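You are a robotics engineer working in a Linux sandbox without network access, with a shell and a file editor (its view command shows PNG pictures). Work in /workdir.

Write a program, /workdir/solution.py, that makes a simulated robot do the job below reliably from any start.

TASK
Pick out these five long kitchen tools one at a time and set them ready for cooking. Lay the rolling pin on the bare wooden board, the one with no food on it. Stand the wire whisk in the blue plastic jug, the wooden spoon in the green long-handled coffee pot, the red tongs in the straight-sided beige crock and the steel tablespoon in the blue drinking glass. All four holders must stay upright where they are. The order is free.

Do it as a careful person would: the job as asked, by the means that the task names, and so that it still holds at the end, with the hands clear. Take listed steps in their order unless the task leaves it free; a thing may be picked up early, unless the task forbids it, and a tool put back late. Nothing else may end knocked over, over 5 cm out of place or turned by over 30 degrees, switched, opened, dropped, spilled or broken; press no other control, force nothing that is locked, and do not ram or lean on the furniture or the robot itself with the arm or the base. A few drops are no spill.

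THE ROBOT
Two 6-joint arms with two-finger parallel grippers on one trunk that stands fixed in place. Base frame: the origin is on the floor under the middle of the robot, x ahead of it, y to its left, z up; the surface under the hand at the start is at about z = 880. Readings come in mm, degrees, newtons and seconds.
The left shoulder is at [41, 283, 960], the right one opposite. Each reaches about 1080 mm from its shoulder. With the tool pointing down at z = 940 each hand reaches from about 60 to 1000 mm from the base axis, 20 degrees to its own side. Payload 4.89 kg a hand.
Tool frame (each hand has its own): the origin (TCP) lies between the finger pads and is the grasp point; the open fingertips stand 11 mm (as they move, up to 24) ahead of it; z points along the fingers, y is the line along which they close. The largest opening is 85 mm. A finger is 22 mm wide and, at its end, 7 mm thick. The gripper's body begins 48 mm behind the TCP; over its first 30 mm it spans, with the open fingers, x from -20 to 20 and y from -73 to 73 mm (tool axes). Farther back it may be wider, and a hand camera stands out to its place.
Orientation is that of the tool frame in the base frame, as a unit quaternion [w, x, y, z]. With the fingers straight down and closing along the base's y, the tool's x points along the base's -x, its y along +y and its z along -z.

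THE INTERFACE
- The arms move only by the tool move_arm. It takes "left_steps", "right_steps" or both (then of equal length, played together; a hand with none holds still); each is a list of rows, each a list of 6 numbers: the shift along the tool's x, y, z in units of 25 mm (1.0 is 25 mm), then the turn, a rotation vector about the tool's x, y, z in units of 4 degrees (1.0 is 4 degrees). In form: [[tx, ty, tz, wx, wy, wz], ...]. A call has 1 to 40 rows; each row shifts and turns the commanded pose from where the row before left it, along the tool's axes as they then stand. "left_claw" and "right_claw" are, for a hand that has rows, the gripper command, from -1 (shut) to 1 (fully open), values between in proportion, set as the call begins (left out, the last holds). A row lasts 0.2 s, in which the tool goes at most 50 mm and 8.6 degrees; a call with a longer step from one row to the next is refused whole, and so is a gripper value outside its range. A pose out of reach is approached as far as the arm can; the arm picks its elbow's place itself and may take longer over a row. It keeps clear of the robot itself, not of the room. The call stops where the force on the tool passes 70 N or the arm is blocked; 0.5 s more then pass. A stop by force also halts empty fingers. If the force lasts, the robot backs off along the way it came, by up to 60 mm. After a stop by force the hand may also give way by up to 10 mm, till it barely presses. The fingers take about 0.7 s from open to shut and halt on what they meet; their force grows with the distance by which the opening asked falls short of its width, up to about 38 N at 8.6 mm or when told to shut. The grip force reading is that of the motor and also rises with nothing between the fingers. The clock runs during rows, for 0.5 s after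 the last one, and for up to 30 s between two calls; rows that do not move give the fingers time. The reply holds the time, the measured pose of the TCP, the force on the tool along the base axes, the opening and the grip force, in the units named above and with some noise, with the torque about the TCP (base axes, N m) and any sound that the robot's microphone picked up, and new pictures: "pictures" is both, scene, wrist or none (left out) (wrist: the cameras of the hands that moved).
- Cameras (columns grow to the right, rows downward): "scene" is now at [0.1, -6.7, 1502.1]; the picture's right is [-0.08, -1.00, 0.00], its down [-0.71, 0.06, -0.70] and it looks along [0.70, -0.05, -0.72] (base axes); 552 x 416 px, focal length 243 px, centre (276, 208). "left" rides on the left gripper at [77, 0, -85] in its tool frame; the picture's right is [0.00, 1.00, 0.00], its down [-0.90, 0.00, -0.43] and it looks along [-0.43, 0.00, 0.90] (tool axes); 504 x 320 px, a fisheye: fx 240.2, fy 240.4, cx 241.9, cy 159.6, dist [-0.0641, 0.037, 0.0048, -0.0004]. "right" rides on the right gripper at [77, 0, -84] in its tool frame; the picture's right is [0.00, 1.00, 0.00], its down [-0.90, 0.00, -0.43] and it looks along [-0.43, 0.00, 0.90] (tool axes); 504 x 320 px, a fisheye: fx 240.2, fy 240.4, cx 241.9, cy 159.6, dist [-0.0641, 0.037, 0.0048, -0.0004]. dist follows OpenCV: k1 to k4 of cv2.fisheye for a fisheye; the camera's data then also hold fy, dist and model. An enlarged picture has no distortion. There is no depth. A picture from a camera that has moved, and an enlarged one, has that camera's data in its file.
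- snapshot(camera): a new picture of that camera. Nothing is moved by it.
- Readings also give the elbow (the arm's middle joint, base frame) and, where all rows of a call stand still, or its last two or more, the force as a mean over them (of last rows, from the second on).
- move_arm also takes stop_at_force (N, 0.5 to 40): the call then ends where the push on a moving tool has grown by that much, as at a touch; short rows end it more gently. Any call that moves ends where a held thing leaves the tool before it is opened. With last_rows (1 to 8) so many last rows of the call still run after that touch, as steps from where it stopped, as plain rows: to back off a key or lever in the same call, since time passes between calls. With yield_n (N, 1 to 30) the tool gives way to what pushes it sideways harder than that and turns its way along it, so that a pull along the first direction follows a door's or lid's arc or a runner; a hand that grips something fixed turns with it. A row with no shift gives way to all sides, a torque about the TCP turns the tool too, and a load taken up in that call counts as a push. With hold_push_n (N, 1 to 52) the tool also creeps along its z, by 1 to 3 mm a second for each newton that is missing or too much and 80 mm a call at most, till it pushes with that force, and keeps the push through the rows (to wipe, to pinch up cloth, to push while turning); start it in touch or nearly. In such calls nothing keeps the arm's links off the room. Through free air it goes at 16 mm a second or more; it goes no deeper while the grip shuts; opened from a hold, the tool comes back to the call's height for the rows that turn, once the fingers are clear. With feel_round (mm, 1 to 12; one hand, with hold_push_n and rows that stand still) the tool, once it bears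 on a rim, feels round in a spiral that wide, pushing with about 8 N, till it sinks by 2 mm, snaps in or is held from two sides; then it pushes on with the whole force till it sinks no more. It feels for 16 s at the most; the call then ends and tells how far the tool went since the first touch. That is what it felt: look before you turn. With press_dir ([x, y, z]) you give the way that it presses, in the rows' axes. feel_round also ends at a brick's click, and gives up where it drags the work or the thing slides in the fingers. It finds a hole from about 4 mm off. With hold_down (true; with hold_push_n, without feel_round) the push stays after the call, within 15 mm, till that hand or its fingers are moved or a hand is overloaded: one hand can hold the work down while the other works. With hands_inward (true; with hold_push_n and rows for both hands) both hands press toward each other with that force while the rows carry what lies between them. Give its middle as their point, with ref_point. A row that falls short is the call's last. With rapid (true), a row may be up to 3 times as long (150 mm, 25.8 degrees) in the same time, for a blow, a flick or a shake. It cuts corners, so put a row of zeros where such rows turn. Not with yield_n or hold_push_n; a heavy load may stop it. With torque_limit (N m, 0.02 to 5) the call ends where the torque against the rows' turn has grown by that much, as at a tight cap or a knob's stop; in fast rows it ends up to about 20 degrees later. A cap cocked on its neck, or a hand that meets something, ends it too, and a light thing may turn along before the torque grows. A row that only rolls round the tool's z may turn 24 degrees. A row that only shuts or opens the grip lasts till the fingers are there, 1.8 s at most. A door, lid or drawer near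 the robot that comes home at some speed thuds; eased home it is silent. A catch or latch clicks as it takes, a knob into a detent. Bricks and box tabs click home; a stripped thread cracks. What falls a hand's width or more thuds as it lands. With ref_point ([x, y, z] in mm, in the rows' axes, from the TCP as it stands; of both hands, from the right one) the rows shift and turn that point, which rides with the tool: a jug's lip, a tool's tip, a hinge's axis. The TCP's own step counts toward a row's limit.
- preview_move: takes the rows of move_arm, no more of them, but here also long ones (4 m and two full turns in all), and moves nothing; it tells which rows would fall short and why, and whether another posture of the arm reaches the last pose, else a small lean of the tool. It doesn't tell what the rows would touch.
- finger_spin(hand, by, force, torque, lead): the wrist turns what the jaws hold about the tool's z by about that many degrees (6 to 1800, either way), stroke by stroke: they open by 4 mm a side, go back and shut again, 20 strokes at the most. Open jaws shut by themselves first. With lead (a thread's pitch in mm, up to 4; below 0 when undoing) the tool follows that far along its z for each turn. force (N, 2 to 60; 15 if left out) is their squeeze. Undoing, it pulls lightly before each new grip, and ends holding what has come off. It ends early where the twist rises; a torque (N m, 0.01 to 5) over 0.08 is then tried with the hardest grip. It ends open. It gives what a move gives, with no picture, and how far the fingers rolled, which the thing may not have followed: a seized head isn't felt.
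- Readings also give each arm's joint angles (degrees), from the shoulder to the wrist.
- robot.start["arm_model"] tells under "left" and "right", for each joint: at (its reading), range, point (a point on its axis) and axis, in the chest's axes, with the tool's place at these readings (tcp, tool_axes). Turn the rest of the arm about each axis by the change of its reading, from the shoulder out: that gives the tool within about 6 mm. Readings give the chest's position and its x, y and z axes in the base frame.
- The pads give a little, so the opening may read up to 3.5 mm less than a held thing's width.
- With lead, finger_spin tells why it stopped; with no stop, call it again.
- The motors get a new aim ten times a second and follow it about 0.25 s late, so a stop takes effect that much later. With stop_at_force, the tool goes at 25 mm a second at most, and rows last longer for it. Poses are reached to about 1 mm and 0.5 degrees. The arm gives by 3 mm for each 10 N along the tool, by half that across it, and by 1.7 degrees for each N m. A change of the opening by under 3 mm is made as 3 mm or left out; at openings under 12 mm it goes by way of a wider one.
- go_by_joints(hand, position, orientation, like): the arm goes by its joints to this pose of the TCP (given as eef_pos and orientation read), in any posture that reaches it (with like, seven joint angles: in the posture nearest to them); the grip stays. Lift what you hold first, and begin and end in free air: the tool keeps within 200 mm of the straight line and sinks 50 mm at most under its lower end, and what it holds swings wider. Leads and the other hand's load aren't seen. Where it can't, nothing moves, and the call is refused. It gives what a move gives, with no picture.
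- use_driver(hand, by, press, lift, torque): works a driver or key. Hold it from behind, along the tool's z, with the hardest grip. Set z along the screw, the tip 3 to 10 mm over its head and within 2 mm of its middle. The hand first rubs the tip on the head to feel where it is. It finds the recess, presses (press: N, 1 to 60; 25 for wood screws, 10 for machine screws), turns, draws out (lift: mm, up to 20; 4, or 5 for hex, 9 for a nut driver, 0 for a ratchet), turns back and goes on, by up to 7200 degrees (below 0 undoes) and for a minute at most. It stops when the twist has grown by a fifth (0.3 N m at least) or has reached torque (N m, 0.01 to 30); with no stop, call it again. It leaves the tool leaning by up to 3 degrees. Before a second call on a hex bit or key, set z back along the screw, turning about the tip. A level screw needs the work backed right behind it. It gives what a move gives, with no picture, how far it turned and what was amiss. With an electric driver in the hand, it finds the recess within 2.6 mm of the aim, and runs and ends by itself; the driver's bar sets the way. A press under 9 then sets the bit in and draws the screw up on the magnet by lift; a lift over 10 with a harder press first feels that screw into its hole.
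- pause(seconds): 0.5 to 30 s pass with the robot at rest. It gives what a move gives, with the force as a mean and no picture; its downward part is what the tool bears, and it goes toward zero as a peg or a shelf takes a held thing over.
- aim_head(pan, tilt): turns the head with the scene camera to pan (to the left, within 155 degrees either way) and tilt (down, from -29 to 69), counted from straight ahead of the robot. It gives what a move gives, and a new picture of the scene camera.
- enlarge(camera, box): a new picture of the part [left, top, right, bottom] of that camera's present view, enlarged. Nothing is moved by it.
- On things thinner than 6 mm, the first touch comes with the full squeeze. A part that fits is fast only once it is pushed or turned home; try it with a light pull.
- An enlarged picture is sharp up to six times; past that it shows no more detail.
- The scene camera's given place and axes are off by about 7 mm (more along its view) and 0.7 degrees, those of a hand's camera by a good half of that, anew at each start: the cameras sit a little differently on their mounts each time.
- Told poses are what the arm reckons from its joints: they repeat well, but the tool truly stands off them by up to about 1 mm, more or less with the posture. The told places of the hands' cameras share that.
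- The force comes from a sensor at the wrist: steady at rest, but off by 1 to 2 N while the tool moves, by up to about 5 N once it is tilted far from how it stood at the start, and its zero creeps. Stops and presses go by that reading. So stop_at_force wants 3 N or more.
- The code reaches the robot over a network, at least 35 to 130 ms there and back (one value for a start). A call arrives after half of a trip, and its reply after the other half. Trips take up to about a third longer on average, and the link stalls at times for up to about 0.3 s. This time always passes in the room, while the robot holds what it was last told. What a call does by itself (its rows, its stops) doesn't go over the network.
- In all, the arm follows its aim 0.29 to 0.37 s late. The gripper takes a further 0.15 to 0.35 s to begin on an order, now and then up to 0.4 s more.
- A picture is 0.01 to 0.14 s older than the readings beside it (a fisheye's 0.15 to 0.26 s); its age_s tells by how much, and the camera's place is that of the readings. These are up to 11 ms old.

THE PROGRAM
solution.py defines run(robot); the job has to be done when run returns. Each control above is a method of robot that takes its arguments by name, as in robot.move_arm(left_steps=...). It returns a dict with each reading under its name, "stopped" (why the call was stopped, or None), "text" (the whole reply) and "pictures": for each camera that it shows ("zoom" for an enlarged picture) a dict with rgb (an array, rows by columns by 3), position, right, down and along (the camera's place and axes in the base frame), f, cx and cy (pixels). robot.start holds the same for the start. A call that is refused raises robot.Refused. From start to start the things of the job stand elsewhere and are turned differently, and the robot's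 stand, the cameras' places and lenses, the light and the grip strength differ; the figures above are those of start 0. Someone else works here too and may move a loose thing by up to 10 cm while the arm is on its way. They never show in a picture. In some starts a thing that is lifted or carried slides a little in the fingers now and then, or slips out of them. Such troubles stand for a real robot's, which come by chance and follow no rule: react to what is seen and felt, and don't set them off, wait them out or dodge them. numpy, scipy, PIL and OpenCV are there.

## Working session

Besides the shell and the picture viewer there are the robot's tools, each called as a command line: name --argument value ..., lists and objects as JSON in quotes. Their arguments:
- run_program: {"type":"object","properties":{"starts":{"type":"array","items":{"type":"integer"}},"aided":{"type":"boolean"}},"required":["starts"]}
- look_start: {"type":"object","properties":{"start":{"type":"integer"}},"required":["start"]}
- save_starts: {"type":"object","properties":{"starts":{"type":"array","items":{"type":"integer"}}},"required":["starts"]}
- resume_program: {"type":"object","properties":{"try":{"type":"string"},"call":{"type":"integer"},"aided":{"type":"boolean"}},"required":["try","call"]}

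Start 0 reads:
time: 0.0
left_eef_pos: [515.7, 220.2, 1142.6]
left_orientation: [0.0, 0.0, 1.0, 0.0]
left_ft_force: [0.0, 0.0, 0.0]
left_moment: [0.0, 0.0, 0.0]
left_grip_width: 85.2
left_grip_force: 0.2
left_joint angles: [8.1, -1.7, 0.0, 91.8, 90.0, 90.0, 8.1]
left_elbow: [46.2, 415.1, 1385.1]
right_eef_pos: [535.3, -166.5, 1182.2]
right_orientation: [0.0, 0.0, 1.0, 0.0]
right_ft_force: [0.0, 0.0, 0.0]
right_moment: [0.0, 0.0, 0.0]
right_grip_width: 85.2
right_grip_force: 0.0
right_joint angles: [13.7, 4.3, 0.0, 79.8, 84.1, 90.0, 13.7]
right_elbow: [88.9, -405.9, 1384.0]
chest position: [0.1, 0.0, 959.8]
chest axes: [[1.0, 0.0, 0.0], [0.0, 1.0, 0.0], [0.0, 0.0, 1.0]]
head pan, tilt: [-4.5, 45.8]
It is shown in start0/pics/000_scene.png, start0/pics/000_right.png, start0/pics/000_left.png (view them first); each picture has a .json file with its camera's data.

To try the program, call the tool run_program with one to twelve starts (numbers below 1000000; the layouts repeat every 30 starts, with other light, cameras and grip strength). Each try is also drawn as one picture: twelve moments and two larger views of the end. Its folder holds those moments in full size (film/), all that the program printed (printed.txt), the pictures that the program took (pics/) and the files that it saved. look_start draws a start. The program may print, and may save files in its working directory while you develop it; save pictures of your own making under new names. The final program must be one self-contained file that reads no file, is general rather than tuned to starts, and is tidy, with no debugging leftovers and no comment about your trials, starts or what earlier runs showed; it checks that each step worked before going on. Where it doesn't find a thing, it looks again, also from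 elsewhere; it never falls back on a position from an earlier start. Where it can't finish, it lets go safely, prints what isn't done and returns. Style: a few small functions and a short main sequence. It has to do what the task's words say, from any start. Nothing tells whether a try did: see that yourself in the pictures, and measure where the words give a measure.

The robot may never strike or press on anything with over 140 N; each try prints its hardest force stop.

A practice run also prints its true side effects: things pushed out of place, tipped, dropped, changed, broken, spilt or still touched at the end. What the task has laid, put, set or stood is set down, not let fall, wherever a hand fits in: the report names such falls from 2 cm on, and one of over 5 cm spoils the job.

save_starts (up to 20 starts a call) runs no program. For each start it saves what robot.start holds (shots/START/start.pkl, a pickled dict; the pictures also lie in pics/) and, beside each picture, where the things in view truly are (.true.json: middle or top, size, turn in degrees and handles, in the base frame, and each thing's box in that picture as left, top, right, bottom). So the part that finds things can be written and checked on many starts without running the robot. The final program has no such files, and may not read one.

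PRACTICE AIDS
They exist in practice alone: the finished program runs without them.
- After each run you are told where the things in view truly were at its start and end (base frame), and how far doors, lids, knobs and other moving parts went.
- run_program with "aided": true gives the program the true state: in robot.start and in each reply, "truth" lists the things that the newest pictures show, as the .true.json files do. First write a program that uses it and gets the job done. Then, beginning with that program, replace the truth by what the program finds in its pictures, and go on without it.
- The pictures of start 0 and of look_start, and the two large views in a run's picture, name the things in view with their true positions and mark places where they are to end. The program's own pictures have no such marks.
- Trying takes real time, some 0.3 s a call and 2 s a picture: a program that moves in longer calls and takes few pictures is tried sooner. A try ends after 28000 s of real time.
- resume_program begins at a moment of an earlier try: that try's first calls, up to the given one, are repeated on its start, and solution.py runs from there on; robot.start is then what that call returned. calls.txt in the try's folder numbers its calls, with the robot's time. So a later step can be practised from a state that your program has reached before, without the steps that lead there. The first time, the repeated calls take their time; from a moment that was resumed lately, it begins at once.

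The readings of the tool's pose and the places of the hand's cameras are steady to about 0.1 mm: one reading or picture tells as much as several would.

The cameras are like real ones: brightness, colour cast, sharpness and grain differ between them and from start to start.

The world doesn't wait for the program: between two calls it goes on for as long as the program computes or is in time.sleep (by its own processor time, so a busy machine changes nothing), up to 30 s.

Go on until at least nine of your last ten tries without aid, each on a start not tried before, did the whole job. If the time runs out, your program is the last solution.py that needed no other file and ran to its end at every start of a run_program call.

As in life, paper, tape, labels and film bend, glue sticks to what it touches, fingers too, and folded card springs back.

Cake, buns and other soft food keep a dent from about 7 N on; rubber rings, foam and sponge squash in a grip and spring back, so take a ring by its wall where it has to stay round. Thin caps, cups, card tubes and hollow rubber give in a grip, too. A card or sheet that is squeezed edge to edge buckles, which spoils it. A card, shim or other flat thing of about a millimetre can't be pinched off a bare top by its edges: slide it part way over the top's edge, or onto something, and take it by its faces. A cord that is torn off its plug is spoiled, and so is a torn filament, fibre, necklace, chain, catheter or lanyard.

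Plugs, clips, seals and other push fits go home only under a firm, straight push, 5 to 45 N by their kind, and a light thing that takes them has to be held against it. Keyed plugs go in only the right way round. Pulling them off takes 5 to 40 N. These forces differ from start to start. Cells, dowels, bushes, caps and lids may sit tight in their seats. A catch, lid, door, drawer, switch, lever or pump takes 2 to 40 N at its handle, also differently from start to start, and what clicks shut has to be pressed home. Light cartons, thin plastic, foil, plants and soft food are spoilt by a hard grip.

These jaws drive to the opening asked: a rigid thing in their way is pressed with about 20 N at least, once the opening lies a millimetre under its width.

```bash
cd /workdir; ls -laR . | head -50; nproc; free -g; python3 -c "import numpy, scipy, cv2, PIL; print(numpy.__version__, scipy.__version__, cv2.__version__, PIL.__version__)"; pip list 2>/dev/null | head -80
```

```text
.:
total 16
drwxr-xr-x  4 agent agent 4096 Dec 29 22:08 .
drwxr-xr-x 22 root  root  4096 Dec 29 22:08 ..
drwxr-xr-x  2 agent agent 4096 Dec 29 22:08 pics
drwxr-xr-x  3 agent agent 4096 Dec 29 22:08 start0

./pics:
total 8
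drwxr-xr-x 2 agent agent 4096 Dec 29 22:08 .
drwxr-xr-x 4 agent agent 4096 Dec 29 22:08 ..

./start0:
total 12
drwxr-xr-x 3 agent agent 4096 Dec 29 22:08 .
drwxr-xr-x 4 agent agent 4096 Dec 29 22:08 ..
drwxr-xr-x 2 agent agent 4096 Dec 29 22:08 pics

./start0/pics:
total 844
drwxr-xr-x 2 agent agent   4096 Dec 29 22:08 .
drwxr-xr-x 3 agent agent   4096 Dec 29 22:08 ..
-rw-r--r-- 1 agent agent    269 Jan  1  1970 000_left.json
-rw-r--r-- 1 agent agent 256352 Jan  1  1970 000_left.png
-rw-r--r-- 1 agent agent    267 Jan  1  1970 000_right.json
-rw-r--r-- 1 agent agent 229710 Jan  1  1970 000_right.png
-rw-r--r-- 1 agent agent    194 Jan  1  1970 000_scene.json
-rw-r--r-- 1 agent agent 349796 Jan  1  1970 000_scene.png
2
               total        used        free      shared  buff/cache   available
Mem:               3           0           3           0           0           3
Swap:              0           0           0
2.3.5 1.16.1 4.12.0 12.3.0
```

View /workdir/start0/pics/000_scene.png

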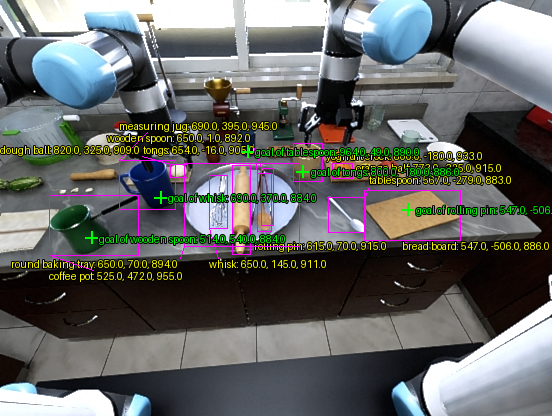

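View /workdir/start0/pics/000_right.png

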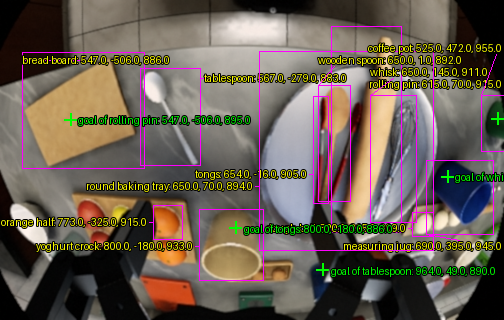

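View /workdir/start0/pics/000_left.png

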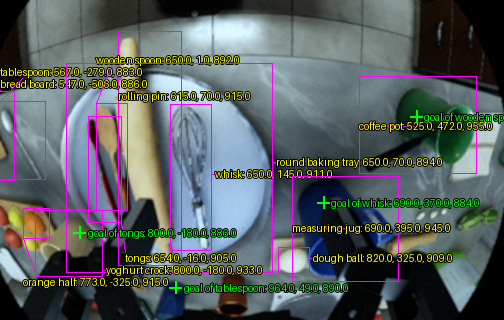

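save_starts --starts '[0,1,2,3,4,5,6,7,8,9,10,11,12,13,14,15,16,17,18,19]'

```text
shots/0: start.pkl, pics/000_scene.true.json, pics/000_right.true.json, pics/000_left.true.json
shots/1: start.pkl, pics/000_scene.true.json, pics/000_right.true.json, pics/000_left.true.json
shots/2: start.pkl, pics/000_scene.true.json, pics/000_right.true.json, pics/000_left.true.json
shots/3: start.pkl, pics/000_scene.true.json, pics/000_right.true.json, pics/000_left.true.json
shots/4: start.pkl, pics/000_scene.true.json, pics/000_right.true.json, pics/000_left.true.json
shots/5: start.pkl, pics/000_scene.true.json, pics/000_right.true.json, pics/000_left.true.json
shots/6: start.pkl, pics/000_scene.true.json, pics/000_right.true.json, pics/000_left.true.json
shots/7: start.pkl, pics/000_scene.true.json, pics/000_right.true.json, pics/000_left.true.json
shots/8: start.pkl, pics/000_scene.true.json, pics/000_right.true.json, pics/000_left.true.json
shots/9: start.pkl, pics/000_scene.true.json, pics/000_right.true.json, pics/000_left.true.json
shots/10: start.pkl, pics/000_scene.true.json, pics/000_right.true.json, pics/000_left.true.json
shots/11: start.pkl, pics/000_scene.true.json, pics/000_right.true.json, pics/000_left.true.json
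shots/12: start.pkl, pics/000_scene.true.json, pics/000_right.true.json, pics/000_left.true.json
shots/13: start.pkl, pics/000_scene.true.json, pics/000_right.true.json, pics/000_left.true.json
shots/14: start.pkl, pics/000_scene.true.json, pics/000_right.true.json, pics/000_left.true.json
shots/15: start.pkl, pics/000_scene.true.json, pics/000_right.true.json, pics/000_left.true.json
shots/16: start.pkl, pics/000_scene.true.json, pics/000_right.true.json, pics/000_left.true.json
shots/17: start.pkl, pics/000_scene.true.json, pics/000_right.true.json, pics/000_left.true.json
shots/18: start.pkl, pics/000_scene.true.json, pics/000_right.true.json, pics/000_left.true.json
shots/19: start.pkl, pics/000_scene.true.json, pics/000_right.true.json, pics/000_left.true.json
```

```bash
cd /workdir; cat start0/pics/*.json; ls -R shots | head -40
```

```text
{"position": [438.7, 220.0, 1227.9], "right": [-0.0013, 1.0, 0.0017], "down": [0.9028, 0.0005, 0.4301], "along": [0.4301, 0.0021, -0.9028], "f": 240.2, "cx": 241.9, "cy": 159.6, "fy": 240.4, "dist": [-0.0641, 0.037, 0.0048, -0.0004], "model": "fisheye", "age_s": 0.235}{"position": [458.7, -166.6, 1266.5], "right": [-0.001, 1.0, 0.0021], "down": [0.9026, -0.0, 0.4306], "along": [0.4306, 0.0023, -0.9026], "f": 240.2, "cx": 241.9, "cy": 159.6, "fy": 240.4, "dist": [-0.0641, 0.037, 0.0048, -0.0004], "model": "fisheye", "age_s": 0.235}{"position": [0.1, -6.7, 1502.1], "right": [-0.0783, -0.9969, 0.0], "down": [-0.7142, 0.0561, -0.6977], "along": [0.6955, -0.0547, -0.7164], "f": 243.3, "cx": 276.0, "cy": 208.0, "age_s": 0.041}shots:
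0
1
10
11
12
13
14
15
16
17
18
19
2
3
4
5
6
7
8
9

shots/0:
pics
start.pkl

shots/0/pics:
000_left.json
000_left.png
000_left.true.json
000_right.json
000_right.png
000_right.true.json
000_scene.json
000_scene.png
000_scene.true.json

shots/1:
pics
start.pkl
```

```bash
cd /workdir; python3 -c "
import json,pickle
d=json.load(open('shots/0/pics/000_scene.true.json'))
print(json.dumps(d)[:6000])
s=pickle.load(open('shots/0/start.pkl','rb'))
for k,v in s.items():
    if k!='pictures': print(k, v)
for k,v in s['pictures'].items(): print(k,{a:(b if a!='rgb' else b.shape) for a,b in v.items()})
"
```

```text
{"time_s": 0.0, "things": [{"name": "rolling pin", "centre": [615.0, 70.0, 915.0], "size": [420.0, 55.0, 55.0], "yaw": 180.0, "tilt": 2, "foot_top_z": [882.0, 949.0], "handles": [[785.0, 70.0, 910.0], [445.0, 70.0, 920.0]], "box": [232, 165, 250, 254]}, {"name": "bread board", "centre": [547.0, -506.0, 886.0], "size": [280.0, 150.0, 12.0], "yaw": -76.0, "tilt": 0, "foot_top_z": [880.0, 892.0], "box": [364, 190, 460, 240]}, {"name": "tablespoon", "centre": [567.0, -279.0, 883.0], "size": [39.0, 176.0, 7.0], "yaw": 113.0, "tilt": 0, "foot_top_z": [880.0, 887.0], "box": [328, 197, 365, 232]}, {"name": "tumbler", "top": [964.0, 49.0, 890.0], "size": [42.0, 42.0], "yaw": 100.0}, {"name": "tongs", "centre": [654.0, -16.0, 905.0], "size": [269.0, 45.0, 30.0], "yaw": 177.0, "tilt": 2, "foot_top_z": [884.0, 925.0], "handles": [[687.0, -3.0, 906.0]], "box": [261, 168, 273, 225]}, {"name": "laban crock", "top": [800.0, -180.0, 886.0], "size": [67.0, 67.0], "yaw": 90.0}, {"name": "whisk", "centre": [650.0, 145.0, 911.0], "size": [289.0, 56.0, 53.0], "yaw": 180.0, "tilt": 0, "foot_top_z": [884.0, 937.0], "handles": [[730.0, 147.0, 898.0]], "box": [209, 175, 227, 228]}, {"name": "jug",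 "top": [690.0, 370.0, 884.0], "size": [71.0, 71.0], "yaw": 90.0}, {"name": "wooden spoon", "centre": [650.0, 1.0, 892.0], "size": [299.0, 48.0, 16.0], "yaw": -179.0, "tilt": 18, "foot_top_z": [877.0, 908.0], "handles": [[710.0, 2.0, 891.0]], "box": [257, 173, 271, 231]}, {"name": "rakweh", "top": [514.0, 540.0, 884.0], "size": [74.0, 74.0], "yaw": -80.0}, {"name": "measuring jug", "centre": [690.0, 395.0, 945.0], "size": [165.0, 116.0, 130.0], "yaw": 90.0, "tilt": 0, "foot_top_z": [880.0, 1010.0], "handles": [[690.0, 468.0, 955.0]], "box": [119, 160, 175, 209]}, {"name": "round baking tray", "centre": [650.0, 70.0, 894.0], "size": [400.0, 390.0, 29.0], "yaw": 90.0, "tilt": 0, "foot_top_z": [880.0, 909.0], "box": [184, 163, 299, 246]}, {"name": "coffee pot", "centre": [525.0, 472.0, 955.0], "size": [242.0, 104.0, 150.0], "yaw": -80.0, "tilt": 0, "foot_top_z": [880.0, 1030.0], "handles": [[537.0, 404.0, 1005.0]], "box": [49, 195, 138, 255]}, {"name": "yoghurt crock", "centre": [800.0, -180.0, 933.0], "size": [110.0, 105.0, 105.0], "yaw": 90.0, "tilt": 0, "foot_top_z": [880.0, 985.0], "box": [293, 143, 322, 181]}, {"name": "orange half", "centre": [773.0, -325.0, 915.0], "size": [76.0, 76.0, 37.0], "yaw": 90.0, "tilt": 0, "foot_top_z": [896.0, 933.0], "box": [332, 163, 352, 178]}, {"name": "dough ball", "centre": [820.0, 325.0, 909.0], "size": [62.0, 62.0, 35.0], "yaw": 90.0, "tilt": 0, "foot_top_z": [892.0, 927.0], "box": [170, 164, 187, 177]}]}
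stopped None
text time: 0.0
left_eef_pos: [515.7, 220.2, 1142.6]
left_orientation: [0.0, 0.0, 1.0, 0.0]
left_ft_force: [0.0, 0.0, 0.0]
left_moment: [0.0, 0.0, 0.0]
left_grip_width: 85.2
left_grip_force: 0.2
left_joint angles: [8.1, -1.7, 0.0, 91.8, 90.0, 90.0, 8.1]
left_elbow: [46.2, 415.1, 1385.1]
right_eef_pos: [535.3, -166.5, 1182.2]
right_orientation: [0.0, 0.0, 1.0, 0.0]
right_ft_force: [0.0, 0.0, 0.0]
right_moment: [0.0, 0.0, 0.0]
right_grip_width: 85.2
right_grip_force: 0.0
right_joint angles: [13.7, 4.3, 0.0, 79.8, 84.1, 90.0, 13.7]
right_elbow: [88.9, -405.9, 1384.0]
chest position: [0.1, 0.0, 959.8]
chest axes: [[1.0, 0.0, 0.0], [0.0, 1.0, 0.0], [0.0, 0.0, 1.0]]
head pan, tilt: [-4.5, 45.8]
time 0.0
left_eef_pos [515.7, 220.2, 1142.6]
left_orientation [0.0, 0.0, 1.0, 0.0]
left_ft_force [0.0, 0.0, 0.0]
left_moment [0.0, 0.0, 0.0]
left_grip_width 85.2
left_grip_force 0.2
left_joint angles [8.1, -1.7, 0.0, 91.8, 90.0, 90.0, 8.1]
left_elbow [46.2, 415.1, 1385.1]
right_eef_pos [535.3, -166.5, 1182.2]
right_orientation [0.0, 0.0, 1.0, 0.0]
right_ft_force [0.0, 0.0, 0.0]
right_moment [0.0, 0.0, 0.0]
right_grip_width 85.2
right_grip_force 0.0
right_joint angles [13.7, 4.3, 0.0, 79.8, 84.1, 90.0, 13.7]
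right_elbow [88.9, -405.9, 1384.0]
chest position [0.1, 0.0, 959.8]
chest axes [[1.0, 0.0, 0.0], [0.0, 1.0, 0.0], [0.0, 0.0, 1.0]]
head pan, tilt [-4.5, 45.8]
arm_model {'left': {'at': [8.06, -1.73, 0.0, 91.76, 90.03, 90.0, 8.06], 'range': [[-170.0, 170.0], [-95.0, 112.0], [0.0, 0.0], [2.0, 164.0], [-66.0, 273.0], [-170.0, 170.0], [-175.0, 175.0]], 'point': [[60.0, 420.0, 0.0], [40.7, 283.4, 0.0], [40.7, 283.4, 0.0], [46.3, 414.9, 424.8], [434.4, 359.9, 424.6], [416.6, 234.2, 424.6], [515.6, 220.2, 324.7]], 'axis': [[0.0, 0.0, -1.0], [0.1402, 0.9901, 0.0], [0.0, 0.0, 0.0], [0.1402, 0.9901, 0.0], [-0.1402, -0.9901, 0.0], [0.9901, -0.1402, 0.0001], [-0.0001, 0.0, 1.0]], 'slides': [False, False, False, False, False, False, False], 'tcp': [515.6, 220.1, 182.6], 'tool_axes': [[-1.0, -0.0001, -0.0001], [-0.0001, 1.0, 0.0], [0.0001, 0.0, -1.0]]}, 'right': {'at': [13.65, 4.28, 0.0, 79.8, 84.11, 90.0, 13.67], 'range': [[-170.0, 170.0], [-95.0, 112.0], [0.0, 0.0], [2.0, 164.0], [-66.0, 273.0], [-170.0, 170.0], [-175.0, 175.0]], 'point': [[60.0, -420.0, 0.0], [27.4, -285.9, 0.0], [27.4, -285.9, 0.0], [89.2, -405.7, 423.8], [468.1, -313.7, 464.3], [438.1, -190.3, 464.3], [535.3, -166.6, 364.3]], 'axis': [[0.0, 0.0, 1.0], [-0.2361, 0.9717, 0.0], [0.0, 0.0, 0.0], [-0.2361, 0.9717, 0.0], [0.2361, -0.9717, 0.0], [-0.9717, -0.2361, -0.0006], [0.0005, 0.0002, -1.0]], 'slides': [False, False, False, False, False, False, False], 'tcp': [535.4, -166.6, 222.3], 'tool_axes': [[-1.0, 0.0002, -0.0005], [0.0002, 1.0, 0.0002], [0.0005, 0.0002, -1.0]]}}
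scene {'position': array([ 1.0000e-01, -6.7000e+00,  1.5021e+03]), 'right': array([-0.0783, -0.9969,  0.    ]), 'down': array([-0.7142,  0.0561, -0.6977]), 'along': array([ 0.6955, -0.0547, -0.7164]), 'f': 243.3, 'cx': 276.0, 'cy': 208.0, 'age_s': 0.041, 'rgb': (416, 552, 3)}
right {'position': array([ 458.7, -166.6, 1266.5]), 'right': array([-0.001 ,  1.    ,  0.0021]), 'down': array([ 0.9026, -0.    ,  0.4306]), 'along': array([ 0.4306,  0.0023, -0.9026]), 'f': 240.2, 'cx': 241.9, 'cy': 159.6, 'fy': 240.4, 'dist': array([-0.0641,  0.037 ,  0.0048, -0.0004]), 'model': 'fisheye', 'age_s': 0.235, 'rgb': (320, 504, 3)}
left {'position': array([ 438.7,  220. , 1227.9]), 'right': array([-0.0013,  1.    ,  0.0017]), 'down': array([9.028e-01, 5.000e-04, 4.301e-01]), 'along': array([ 0.4301,  0.0021, -0.9028]), 'f': 240.2, 'cx': 241.9, 'cy': 159.6, 'fy': 240.4, 'dist': array([-0.0641,  0.037 ,  0.0048, -0.0004]), 'model': 'fisheye', 'age_s': 0.235, 'rgb': (320, 504, 3)}
```

save_starts --starts '[20,21,22,23,24,25,26,27,28,29]'

```text
shots/20: start.pkl, pics/000_scene.true.json, pics/000_right.true.json, pics/000_left.true.json
shots/21: start.pkl, pics/000_scene.true.json, pics/000_right.true.json, pics/000_left.true.json
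shots/22: start.pkl, pics/000_scene.true.json, pics/000_right.true.json, pics/000_left.true.json
shots/23: start.pkl, pics/000_scene.true.json, pics/000_right.true.json, pics/000_left.true.json
shots/24: start.pkl, pics/000_scene.true.json, pics/000_right.true.json, pics/000_left.true.json
shots/25: start.pkl, pics/000_scene.true.json, pics/000_right.true.json, pics/000_left.true.json
shots/26: start.pkl, pics/000_scene.true.json, pics/000_right.true.json, pics/000_left.true.json
shots/27: start.pkl, pics/000_scene.true.json, pics/000_right.true.json, pics/000_left.true.json
shots/28: start.pkl, pics/000_scene.true.json, pics/000_right.true.json, pics/000_left.true.json
shots/29: start.pkl, pics/000_scene.true.json, pics/000_right.true.json, pics/000_left.true.json
```

```bash
cd /workdir; mkdir -p dev view; cat > dev/mont.py <<'EOF'
import sys, numpy as np, cv2
def montage(ims, cols, labels=None):
    h=max(i.shape[0] for i in ims); w=max(i.shape[1] for i in ims)
    rows=(len(ims)+cols-1)//cols
    out=np.zeros((rows*h,cols*w,3),np.uint8)
    for k,i in enumerate(ims):
        r,c=divmod(k,cols)
        if i.ndim==2: i=np.dstack([i]*3)
        out[r*h:r*h+i.shape[0],c*w:c*w+i.shape[1]]=i
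        if labels is not None: cv2.putText(out,str(labels[k]),(c*w+4,r*h+18),0,0.6,(0,255,255),2)
    return out
if __name__=='__main__':
    out=sys.argv[1]; cols=int(sys.argv[2]); sc=float(sys.argv[3])
    ims=[cv2.resize(cv2.imread(f),None,fx=sc,fy=sc,interpolation=cv2.INTER_CUBIC if sc>1 else cv2.INTER_AREA) for f in sys.argv[4:]]
    cv2.imwrite(out,montage(ims,cols,[f.split('/')[-1][:-4] for f in sys.argv[4:]]))
EOF
python3 - <<'EOF'
import sys; sys.path.insert(0,'dev')
from mont import *
for a in (0,10,20):
    ims=[cv2.imread(f'shots/{i}/pics/000_scene.png')[60:290] for i in range(a,a+10)]
    ims=[cv2.resize(i,None,fx=1.5,fy=1.5,interpolation=cv2.INTER_CUBIC) for i in ims]
    cv2.imwrite(f'view/m{a}.png',montage(ims,2,list(range(a,a+10))))
import json
for i in range(30):
    T={}
    for c in ('scene','left','right'):
        for t in json.load(open(f'shots/{i}/pics/000_{c}.true.json'))['things']: T[t['name']]=t
    print(i, ' | '.join(f"{n[:9]} {[int(v) for v in T[n].get('centre',T[n].get('top'))]} {int(T[n]['yaw'])}" for n in ['rolling pin','whisk','wooden spoon','tongs','tablespoon'] if n in T))
EOF
```

```text
0 rolling p [615, 70, 915] 180 | whisk [650, 145, 911] 180 | wooden sp [650, 1, 892] -179 | tongs [654, -16, 905] 177 | tablespoo [567, -279, 883] 113
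1 rolling p [665, 20, 915] -180 | whisk [708, 101, 911] -1 | wooden sp [700, -49, 892] -179 | tongs [704, -66, 904] 177 | tablespoo [578, -240, 883] 90
2 rolling p [665, 20, 915] 180 | whisk [700, 95, 911] 180 | wooden sp [700, -49, 892] -179 | tongs [704, -66, 905] 177 | tablespoo [606, -223, 883] -85
3 rolling p [615, -30, 915] 180 | whisk [650, 45, 911] 180 | wooden sp [650, -99, 892] -179 | tongs [654, -116, 905] 177 | tablespoo [584, -275, 883] 90
4 rolling p [565, -30, 915] 180 | whisk [600, 45, 911] 180 | wooden sp [600, -99, 892] -179 | tongs [604, -116, 905] 177 | tablespoo [534, -275, 883] 90
5 rolling p [615, 20, 915] 180 | whisk [639, 92, 911] 180 | wooden sp [650, -49, 892] -179 | tongs [654, -66, 904] 177 | tablespoo [532, -274, 883] -65
6 rolling p [665, -30, 915] 180 | whisk [700, 45, 911] 180 | wooden sp [700, -99, 892] -179 | tongs [704, -116, 905] 177 | tablespoo [554, -279, 883] -80
7 rolling p [565, 20, 915] 180 | whisk [600, 95, 911] 180 | wooden sp [600, -49, 892] -179 | tongs [604, -66, 905] 177 | tablespoo [534, -225, 883] 90
8 rolling p [665, 20, 915] 180 | whisk [700, 95, 911] 180 | wooden sp [700, -49, 892] -179 | tongs [704, -66, 905] 177 | tablespoo [574, -308, 883] -119
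9 rolling p [615, 20, 915] 180 | whisk [650, 95, 911] 180 | wooden sp [650, -49, 892] -179 | tongs [654, -66, 905] 177 | tablespoo [584, -225, 883] 90
10 rolling p [615, 70, 915] -180 | whisk [665, 163, 911] 7 | wooden sp [650, 1, 892] -179 | tongs [654, -16, 904] 177 | tablespoo [584, -175, 883] 90
11 rolling p [615, -30, 915] 180 | whisk [650, 45, 911] 180 | wooden sp [650, -99, 892] -179 | tongs [654, -116, 905] 177 | tablespoo [584, -275, 883] 90
12 rolling p [665, 70, 915] 180 | whisk [700, 145, 911] 180 | wooden sp [700, 1, 892] -179 | tongs [704, -16, 905] 177 | tablespoo [634, -175, 883] 90
13 rolling p [565, 20, 915] 180 | whisk [600, 95, 911] 180 | wooden sp [600, -49, 892] -179 | tongs [604, -66, 905] 177 | tablespoo [534, -225, 883] 90
14 rolling p [615, 20, 915] -180 | whisk [650, 95, 911] -180 | wooden sp [650, -49, 892] -179 | tongs [654, -66, 905] 177 | tablespoo [524, -281, 883] -22
15 rolling p [665, 20, 915] 180 | whisk [697, 116, 911] -176 | wooden sp [700, -49, 892] -179 | tongs [704, -67, 904] 177 | tablespoo [634, -225, 883] 90
16 rolling p [665, 70, 915] 180 | whisk [700, 145, 911] 180 | wooden sp [700, 1, 892] -179 | tongs [704, -16, 905] 177 | tablespoo [726, -266, 883] 9
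17 rolling p [615, 20, 915] 180 | whisk [650, 95, 911] 180 | wooden sp [650, -49, 892] -179 | tongs [654, -66, 905] 177 | tablespoo [584, -225, 883] 90
18 rolling p [565, 70, 915] 180 | whisk [600, 145, 911] 180 | wooden sp [600, 1, 892] -179 | tongs [604, -16, 905] 177 | tablespoo [573, -218, 883] -65
19 rolling p [665, 70, 915] 180 | whisk [700, 145, 911] 180 | wooden sp [700, 1, 892] -179 | tongs [704, -16, 905] 177 | tablespoo [623, -174, 883] 98
20 rolling p [615, 20, 915] 180 | whisk [650, 95, 911] 180 | wooden sp [650, -49, 892] -179 | tongs [654, -66, 905] 177 | tablespoo [584, -225, 883] 90
21 rolling p [615, 20, 915] 180 | whisk [650, 95, 911] 180 | wooden sp [650, -49, 892] -179 | tongs [654, -66, 905] 177 | tablespoo [517, -261, 883] -93
22 rolling p [565, -30, 915] 180 | whisk [600, 45, 911] 180 | wooden sp [600, -99, 892] -179 | tongs [604, -116, 905] 177 | tablespoo [534, -275, 883] 90
23 rolling p [665, 20, 915] -180 | whisk [700, 95, 911] -180 | wooden sp [700, -49, 892] -179 | tongs [704, -66, 905] 177 | tablespoo [634, -225, 883] 90
24 rolling p [615, -30, 915] 180 | whisk [650, 45, 911] 180 | wooden sp [650, -99, 892] -179 | tongs [654, -116, 905] 177 | tablespoo [473, -347, 883] 165
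25 rolling p [615, 20, 915] 180 | whisk [650, 95, 911] 180 | wooden sp [650, -49, 892] -179 | tongs [654, -66, 905] 177 | tablespoo [584, -225, 883] 90
26 rolling p [565, -30, 915] -180 | whisk [600, 45, 911] -180 | wooden sp [600, -99, 892] -179 | tongs [604, -116, 905] 177 | tablespoo [534, -275, 883] 90
27 rolling p [615, 20, 915] 180 | whisk [650, 95, 911] 180 | wooden sp [650, -49, 892] -179 | tongs [654, -66, 905] 177 | tablespoo [529, -262, 883] 96
28 rolling p [665, 70, 915] 180 | whisk [700, 145, 911] 180 | wooden sp [700, 1, 892] -179 | tongs [704, -16, 905] 177 | tablespoo [634, -175, 883] 90
29 rolling p [615, 20, 915] 180 | whisk [647, 142, 911] 180 | wooden sp [650, -49, 892] -179 | tongs [654, -66, 904] 177 | tablespoo [550, -227, 883] -94
```

View /workdir/view/m0.png

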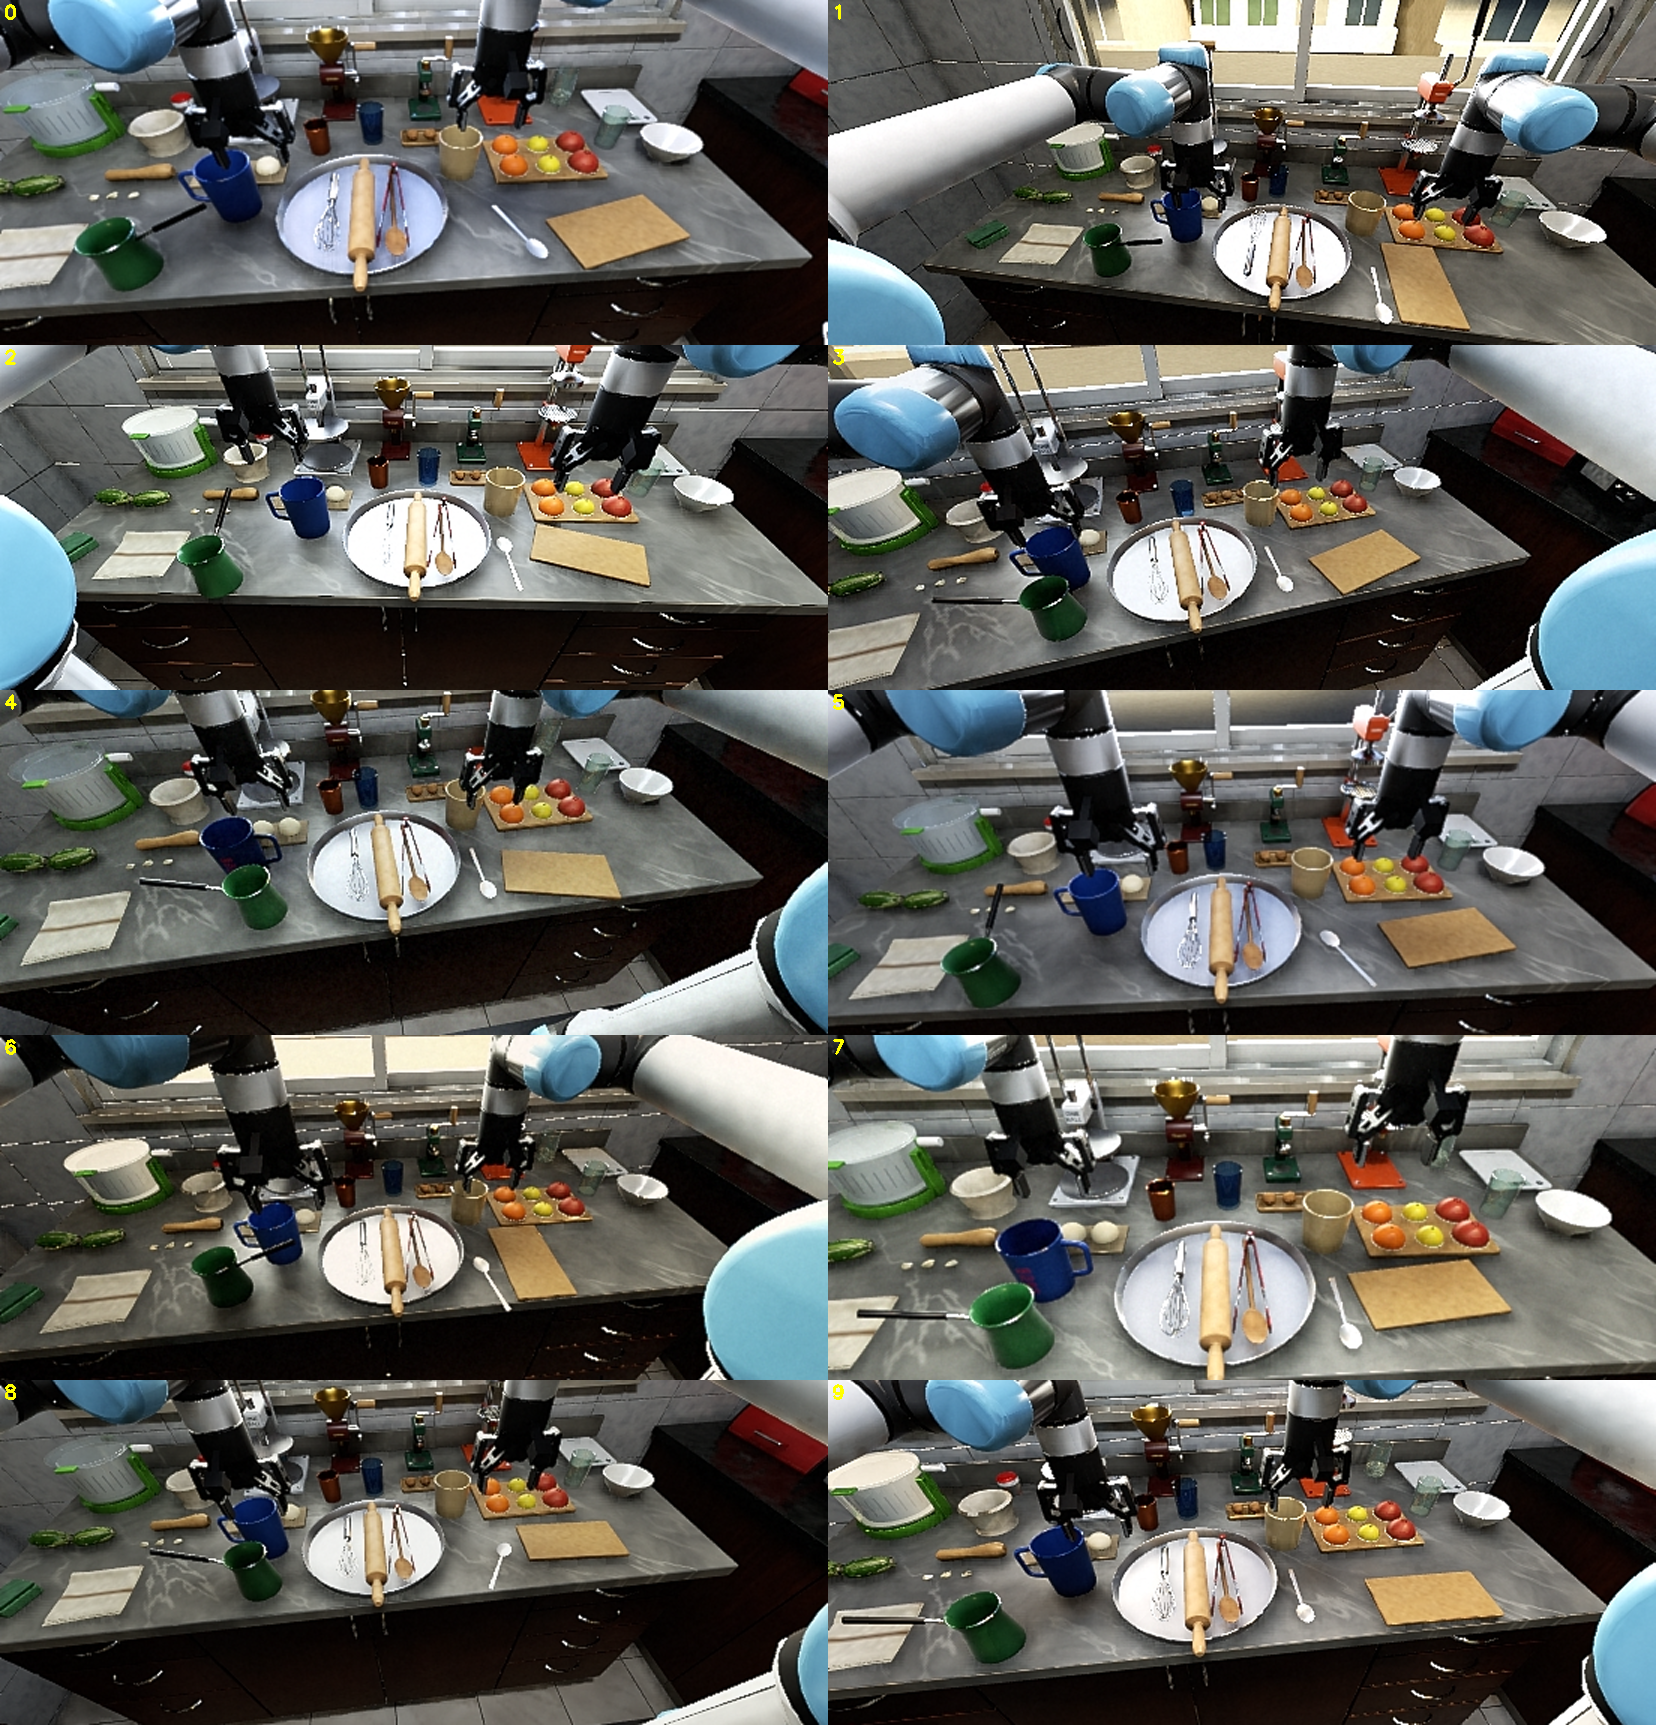

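```bash
cd /workdir; python3 - <<'EOF'
import json,pickle
names=set()
for i in range(30):
    T={}
    for c in ('scene','left','right'):
        for t in json.load(open(f'shots/{i}/pics/000_{c}.true.json'))['things']: T[t['name']]=t
    names|=set(T)
    tr=T['round baking tray']['centre']
    s=pickle.load(open(f'shots/{i}/start.pkl','rb'))
    def rel(n):
        p=T[n].get('centre',T[n].get('top')); return [int(p[0]-tr[0]+650),int(p[1]-tr[1]+20)]
    print(i, [int(v) for v in tr[:2]],' | '.join(f"{n[:5]} {rel(n)} {int(T[n]['yaw'])}" for n in ['bread board','jug','rakweh','laban crock','tumbler'] if n in T), int(s['pictures']['scene']['f']), int(s['pictures']['scene']['position'][2]), int(s['pictures']['left']['f']),s['pictures']['left']['rgb'].shape[:2],s['pictures']['scene']['rgb'].shape[:2], int(s['chest position'][2]))
print(names)
EOF
```

```text
0 [650, 70] bread [547, -556] -76 | jug [690, 320] 90 | rakwe [514, 490] -80 | laban [800, -230] 90 | tumbl [964, -1] 100 243 1502 240 (320, 504) (416, 552) 959
1 [700, 20] bread [580, -350] -180 | jug [690, 320] 90 | laban [800, -230] 90 | tumbl [961, 52] -106 210 1515 240 (320, 504) (416, 552) 960
2 [700, 20] bread [596, -430] -108 | jug [690, 320] 90 | rakwe [479, 496] 0 | laban [800, -230] 90 | tumbl [936, -12] -158 222 1501 240 (320, 504) (416, 552) 960
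3 [650, -30] bread [544, -473] -77 | jug [690, 320] 90 | rakwe [540, 320] 90 | laban [816, -250] 91 | tumbl [906, -19] 101 215 1504 240 (320, 504) (416, 552) 960
4 [600, -30] bread [539, -419] -104 | jug [686, 377] -95 | rakwe [540, 320] 90 | laban [800, -230] 90 | tumbl [930, 41] -76 209 1491 240 (320, 504) (416, 552) 960
5 [650, 20] bread [587, -527] -81 | jug [690, 320] 90 | rakwe [492, 518] 3 | laban [800, -230] 90 | tumbl [937, 38] 86 234 1508 240 (320, 504) (416, 552) 960
6 [700, -30] bread [580, -350] 180 | jug [690, 320] 90 | rakwe [557, 428] -89 | laban [800, -230] 90 | tumbl [970, -10] 158 220 1506 240 (320, 504) (416, 552) 960Traceback (most recent call last):
  File "<stdin>", line 8, in <module>
KeyError: 'round baking tray'
```

look_start --start 7

```text
time: 0.0
left_eef_pos: [581.9, 266.8, 1141.7]
left_orientation: [0.0, 0.0, 1.0, 0.0]
left_ft_force: [0.0, 0.0, 0.0]
left_moment: [0.0, 0.0, 0.0]
left_grip_width: 85.2
left_grip_force: 0.1
left_joint angles: [2.1, 4.7, 0.0, 85.2, 90.0, 90.0, 2.1]
left_elbow: [94.8, 412.2, 1384.0]
right_eef_pos: [507.3, -235.9, 1223.7]
right_orientation: [0.0, -0.001, 1.0, -0.002]
right_ft_force: [0.0, 0.0, 0.0]
right_moment: [0.0, 0.0, 0.0]
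right_grip_width: 85.2
right_grip_force: 0.2
right_joint angles: [6.4, -2.5, 0.0, 80.5, 78.0, 90.2, 6.3]
right_elbow: [41.0, -415.0, 1385.1]
chest position: [0.0, 0.1, 960.1]
chest axes: [[1.0, 0.0, 0.0], [0.0, 1.0, 0.0], [0.0, 0.0, 1.0]]
head pan, tilt: [-3.2, 41.6]
pictures: runs/003_start7/pics/000_scene.png, runs/003_start7/pics/000_right.png, runs/003_start7/pics/000_left.png
```

```bash
cd /workdir; python3 - <<'EOF'
import json,pickle
names=set()
for i in range(30):
    T={}
    for c in ('scene','left','right'):
        for t in json.load(open(f'shots/{i}/pics/000_{c}.true.json'))['things']: T[t['name']]=t
    names|=set(T)
    tr=T['rolling pin']['centre']
    s=pickle.load(open(f'shots/{i}/start.pkl','rb'))
    def rel(n):
        p=T[n].get('centre',T[n].get('top')); return [int(p[0]-tr[0]+615),int(p[1]-tr[1]+20)]
    print(i, [int(tr[0]-615),int(tr[1]-20)],' | '.join(f"{n[:5]} {rel(n)} {int(T[n]['yaw'])}" for n in ['bread board','jug','rakweh','laban crock','tumbler'] if n in T), int(s['pictures']['scene']['f']), int(s['pictures']['scene']['position'][2]), int(s['pictures']['left']['f']), [n for n in T if n not in ['bread board','jug','rakweh','laban crock','tumbler','rolling pin','whisk','wooden spoon','tongs','tablespoon','coffee pot','measuring jug','yoghurt crock','round baking tray']][:0])
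print(names)
seen={}
for i in range(30):
    for c in ('scene','left','right'):
        for t in json.load(open(f'shots/{i}/pics/000_{c}.true.json'))['things']: seen.setdefault(t['name'],(i,t))
for k,v in seen.items(): 
    if v[0]>0: print(v)
EOF
```

```text
0 [0, 50] bread [547, -556] -76 | jug [690, 320] 90 | rakwe [514, 490] -80 | laban [800, -230] 90 | tumbl [964, -1] 100 243 1502 240 []
1 [50, 0] bread [580, -350] -180 | jug [690, 320] 90 | laban [800, -230] 90 | tumbl [961, 52] -106 210 1515 240 []
2 [50, 0] bread [596, -430] -108 | jug [690, 320] 90 | rakwe [479, 496] 0 | laban [800, -230] 90 | tumbl [936, -12] -158 222 1501 240 []
3 [0, -50] bread [544, -473] -77 | jug [690, 320] 90 | rakwe [540, 320] 90 | laban [816, -250] 91 | tumbl [906, -19] 101 215 1504 240 []
4 [-50, -50] bread [539, -419] -104 | jug [686, 377] -95 | rakwe [540, 320] 90 | laban [800, -230] 90 | tumbl [930, 41] -76 209 1491 240 []
5 [0, 0] bread [587, -527] -81 | jug [690, 320] 90 | rakwe [492, 518] 3 | laban [800, -230] 90 | tumbl [937, 38] 86 234 1508 240 []
6 [50, -50] bread [580, -350] 180 | jug [690, 320] 90 | rakwe [557, 428] -89 | laban [800, -230] 90 | tumbl [970, -10] 158 220 1506 240 []
7 [-50, 0] bread [616, -405] -84 | jug [681, 366] -93 | rakwe [530, 367] 102 | laban [800, -230] 90 | tumbl [961, -13] 66 274 1508 240 []
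8 [50, 0] bread [596, -541] 86 | jug [690, 320] 90 | rakwe [540, 320] 90 | laban [800, -230] 90 | tumbl [936, 8] 16 210 1494 240 []
9 [0, 0] bread [529, -538] 89 | jug [690, 320] 90 | rakwe [515, 445] 100 | laban [800, -230] 90 | tumbl [962, 33] 162 239 1501 240 []
10 [0, 50] bread [580, -350] -180 | jug [690, 320] 90 | laban [800, -230] 90 | tumbl [928, 8] -171 237 1499 240 []
11 [0, -50] bread [581, -434] -83 | jug [690, 320] 90 | rakwe [540, 320] 90 | laban [800, -230] 90 | tumbl [949, -1] 52 216 1498 240 []
12 [50, 50] bread [520, -407] -92 | jug [683, 339] 103 | rakwe [536, 368] 90 | laban [800, -230] 90 | tumbl [968, 32] 121 240 1517 240 []
13 [-50, 0] bread [580, -350] 180 | jug [690, 320] 90 | laban [800, -230] 90 | tumbl [957, -19] 45 273 1507 240 []
14 [0, 0] bread [608, -544] 89 | jug [690, 320] 90 | rakwe [540, 320] 90 | laban [800, -230] 90 | tumbl [910, -2] -140 285 1508 240 []
15 [50, 0] bread [580, -350] 180 | jug [690, 320] 90 | rakwe [510, 317] 97 | laban [800, -230] 90 | tumbl [929, 19] 107 259 1503 240 []
16 [50, 50] bread [549, -511] 90 | jug [685, 345] 100 | rakwe [540, 320] 90 | laban [800, -230] 90 | tumbl [948, -13] -48 221 1504 240 []
17 [0, 0] bread [560, -535] -118 | jug [689, 420] 91 | rakwe [540, 320] 90 | laban [800, -230] 90 | tumbl [961, 47] -60 278 1501 240 []
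18 [-50, 50] bread [586, -530] 108 | jug [680, 361] -83 | rakwe [510, 452] 95 | laban [800, -230] 90 | tumbl [905, -31] -91 229 1496 240 []
19 [50, 50] bread [548, -425] 54 | jug [670, 358] -83 | rakwe [540, 320] 90 | laban [800, -230] 90 | tumbl [919, 51] 173 214 1504 240 []
20 [0, 0] bread [570, -467] 113 | jug [676, 395] 94 | rakwe [515, 428] -96 | laban [800, -230] 90 | tumbl [939, -25] 66 242 1505 240 []
21 [0, 0] bread [547, -476] -67 | jug [690, 320] 90 | rakwe [540, 320] 90 | laban [800, -230] 90 | tumbl [943, 41] 93 222 1507 240 []
22 [-50, -50] bread [580, -350] 180 | jug [690, 320] 90 | rakwe [540, 320] 90 | laban [800, -230] 90 | tumbl [946, -5] 156 209 1492 240 []
23 [50, 0] bread [580, -350] -180 | jug [690, 320] 90 | rakwe [511, 437] 87 | laban [800, -230] 90 | tumbl [902, -28] 76 221 1495 240 []
24 [0, -50] bread [614, -462] 95 | jug [664, 308] 91 | rakwe [540, 320] 90 | laban [800, -230] 90 | tumbl [913, -8] -113 254 1515 240 []
25 [0, 0] bread [525, -440] -79 | jug [687, 434] -90 | rakwe [540, 320] 90 | laban [800, -230] 90 | tumbl [910, 65] 2 242 1498 240 []
26 [-50, -50] bread [579, -568] 78 | jug [690, 320] 90 | rakwe [540, 320] 90 | laban [800, -230] 90 | tumbl [944, 43] -159 275 1492 240 []
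27 [0, 0] bread [590, -486] 108 | jug [671, 441] 81 | rakwe [485, 314] 81 | laban [800, -230] 90 | tumbl [949, -19] -126 286 1513 240 []
28 [50, 50] bread [569, -422] -122 | jug [690, 320] 90 | rakwe [540, 320] 90 | laban [800, -230] 90 | tumbl [902, 5] -175 278 1500 240 []
29 [0, 0] bread [557, -463] 137 | jug [690, 320] 90 | rakwe [540, 320] 90 | laban [800, -230] 90 | tumbl [912, -33] 6 265 1513 240 []
{'rakweh', 'dough board', 'bread board', 'whisk', 'round baking tray', 'lemon half', 'dough ball', 'yoghurt crock', 'wooden spoon', 'coffee pot', 'measuring jug', 'rolling pin', 'tumbler', 'laban crock', 'jug', 'orange half', 'tablespoon', 'tongs'}
(1, {'name': 'lemon half', 'centre': [823.0, -470.0, 911.0], 'size': [62.0, 62.0, 30.0], 'yaw': 90.0, 'tilt': 0, 'foot_top_z': [896.0, 926.0], 'box': [403, 210, 419, 222]})
(2, {'name': 'dough board', 'centre': [870.0, 350.0, 886.0], 'size': [240.0, 100.0, 12.0], 'yaw': -90.0, 'tilt': 0, 'foot_top_z': [880.0, 892.0], 'box': [182, 156, 235, 171]})
```

```bash
cd /workdir; cat > dev/base.py <<'EOF'
import numpy as np, cv2, json, pickle
from scipy.spatial.transform import Rotation as Rot
DOWN = np.diag([-1.0, 1.0, -1.0])
def rz(d): return Rot.from_euler('z', d, degrees=True).as_matrix()
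def ry(d): return Rot.from_euler('y', d, degrees=True).as_matrix()
def rx(d): return Rot.from_euler('x', d, degrees=True).as_matrix()
class Bot:
    def __init__(s, robot):
        s.r = robot; s.last = robot.start
    def pose(s, h):
        w, x, y, z = s.last[h + '_orientation']
        return np.array(s.last[h + '_eef_pos'], float), Rot.from_quat([x, y, z, w]).as_matrix()
    def rows(s, h, p1, R1, mm=40, deg=7, n=None):
        p0, R0 = s.pose(h)
        rv = Rot.from_matrix(R0.T @ R1).as_rotvec()
        n = n or max(1, int(np.ceil(max(np.linalg.norm(p1 - p0) / mm, np.degrees(np.linalg.norm(rv)) / deg))))
        out = []
        for i in range(n):
            R = R0 @ Rot.from_rotvec(rv * i / n).as_matrix()
            out.append([float(v) for v in np.r_[R.T @ (p1 - p0) / n / 25, np.degrees(rv) / n / 4]])
        return out
    def move(s, h, p=None, R=None, mm=40, deg=7, claw=None, **kw):
        p0, R0 = s.pose(h)
        p = p0 if p is None else np.array(p, float); R = R0 if R is None else R
        rows = s.rows(h, p, R, mm, deg)
        for i in range(0, len(rows), 40):
            a = {h + '_steps': rows[i:i + 40]}
            if claw is not None: a[h + '_claw'] = claw
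            s.last = s.r.move_arm(**a, **kw)
            if s.last['stopped']: print('STOP', s.last['stopped']); break
        return s.last
    def grip(s, h, mm, **kw):
        s.last = s.r.move_arm(**{h + '_steps': [[0] * 6] * 2, h + '_claw': mm / 42.5 - 1}, **kw)
        return s.last
EOF
cat dev/base.py > solution.py; cat >> solution.py <<'EOF'
def run(robot):
    b = Bot(robot)
    print([k for k in robot.start], [m for m in dir(robot) if not m.startswith('_')])
    b.move('left', [350, 560, 1300], DOWN)
    r = b.move('right', [350, -560, 1300], DOWN, pictures='scene')
    print(r['text'])
    for box in ([180,150,300,260],[40,150,180,260],[190,100,340,190],[310,170,470,260],[0,100,276,280],[276,100,552,280]):
        r = robot.enlarge(camera='scene', box=box)
        z = r['pictures']['zoom']; print(box, {k:(v.shape if k=='rgb' else v) for k,v in z.items()}, r['time'] if 'time' in r else list(r))
    r = b.move('right', [700, 20, 1100], DOWN, pictures='both')
    for box in ([0,0,504,320],[140,20,340,240],[200,100,284,160]):
        r = robot.enlarge(camera='right', box=box)
        z = r['pictures']['zoom']; print(box, {k:(v.shape if k=='rgb' else v) for k,v in z.items()})
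    print(r['text'])
    r = b.move('right', [350, -560, 1300], DOWN)
    r = b.move('left', [480, 300, 1150], DOWN)
    r = b.move('left', [480, 300, 1150], DOWN@rx(-0)@ry(-0), pictures='wrist')
    r = b.move('right', [480, -100, 1150], rz(0)@DOWN)
    r = b.move('left', [480, 300, 1150], rx(-60)@DOWN, pictures='both')
    print(r['text'])
EOF
```

```text
(no output)
```

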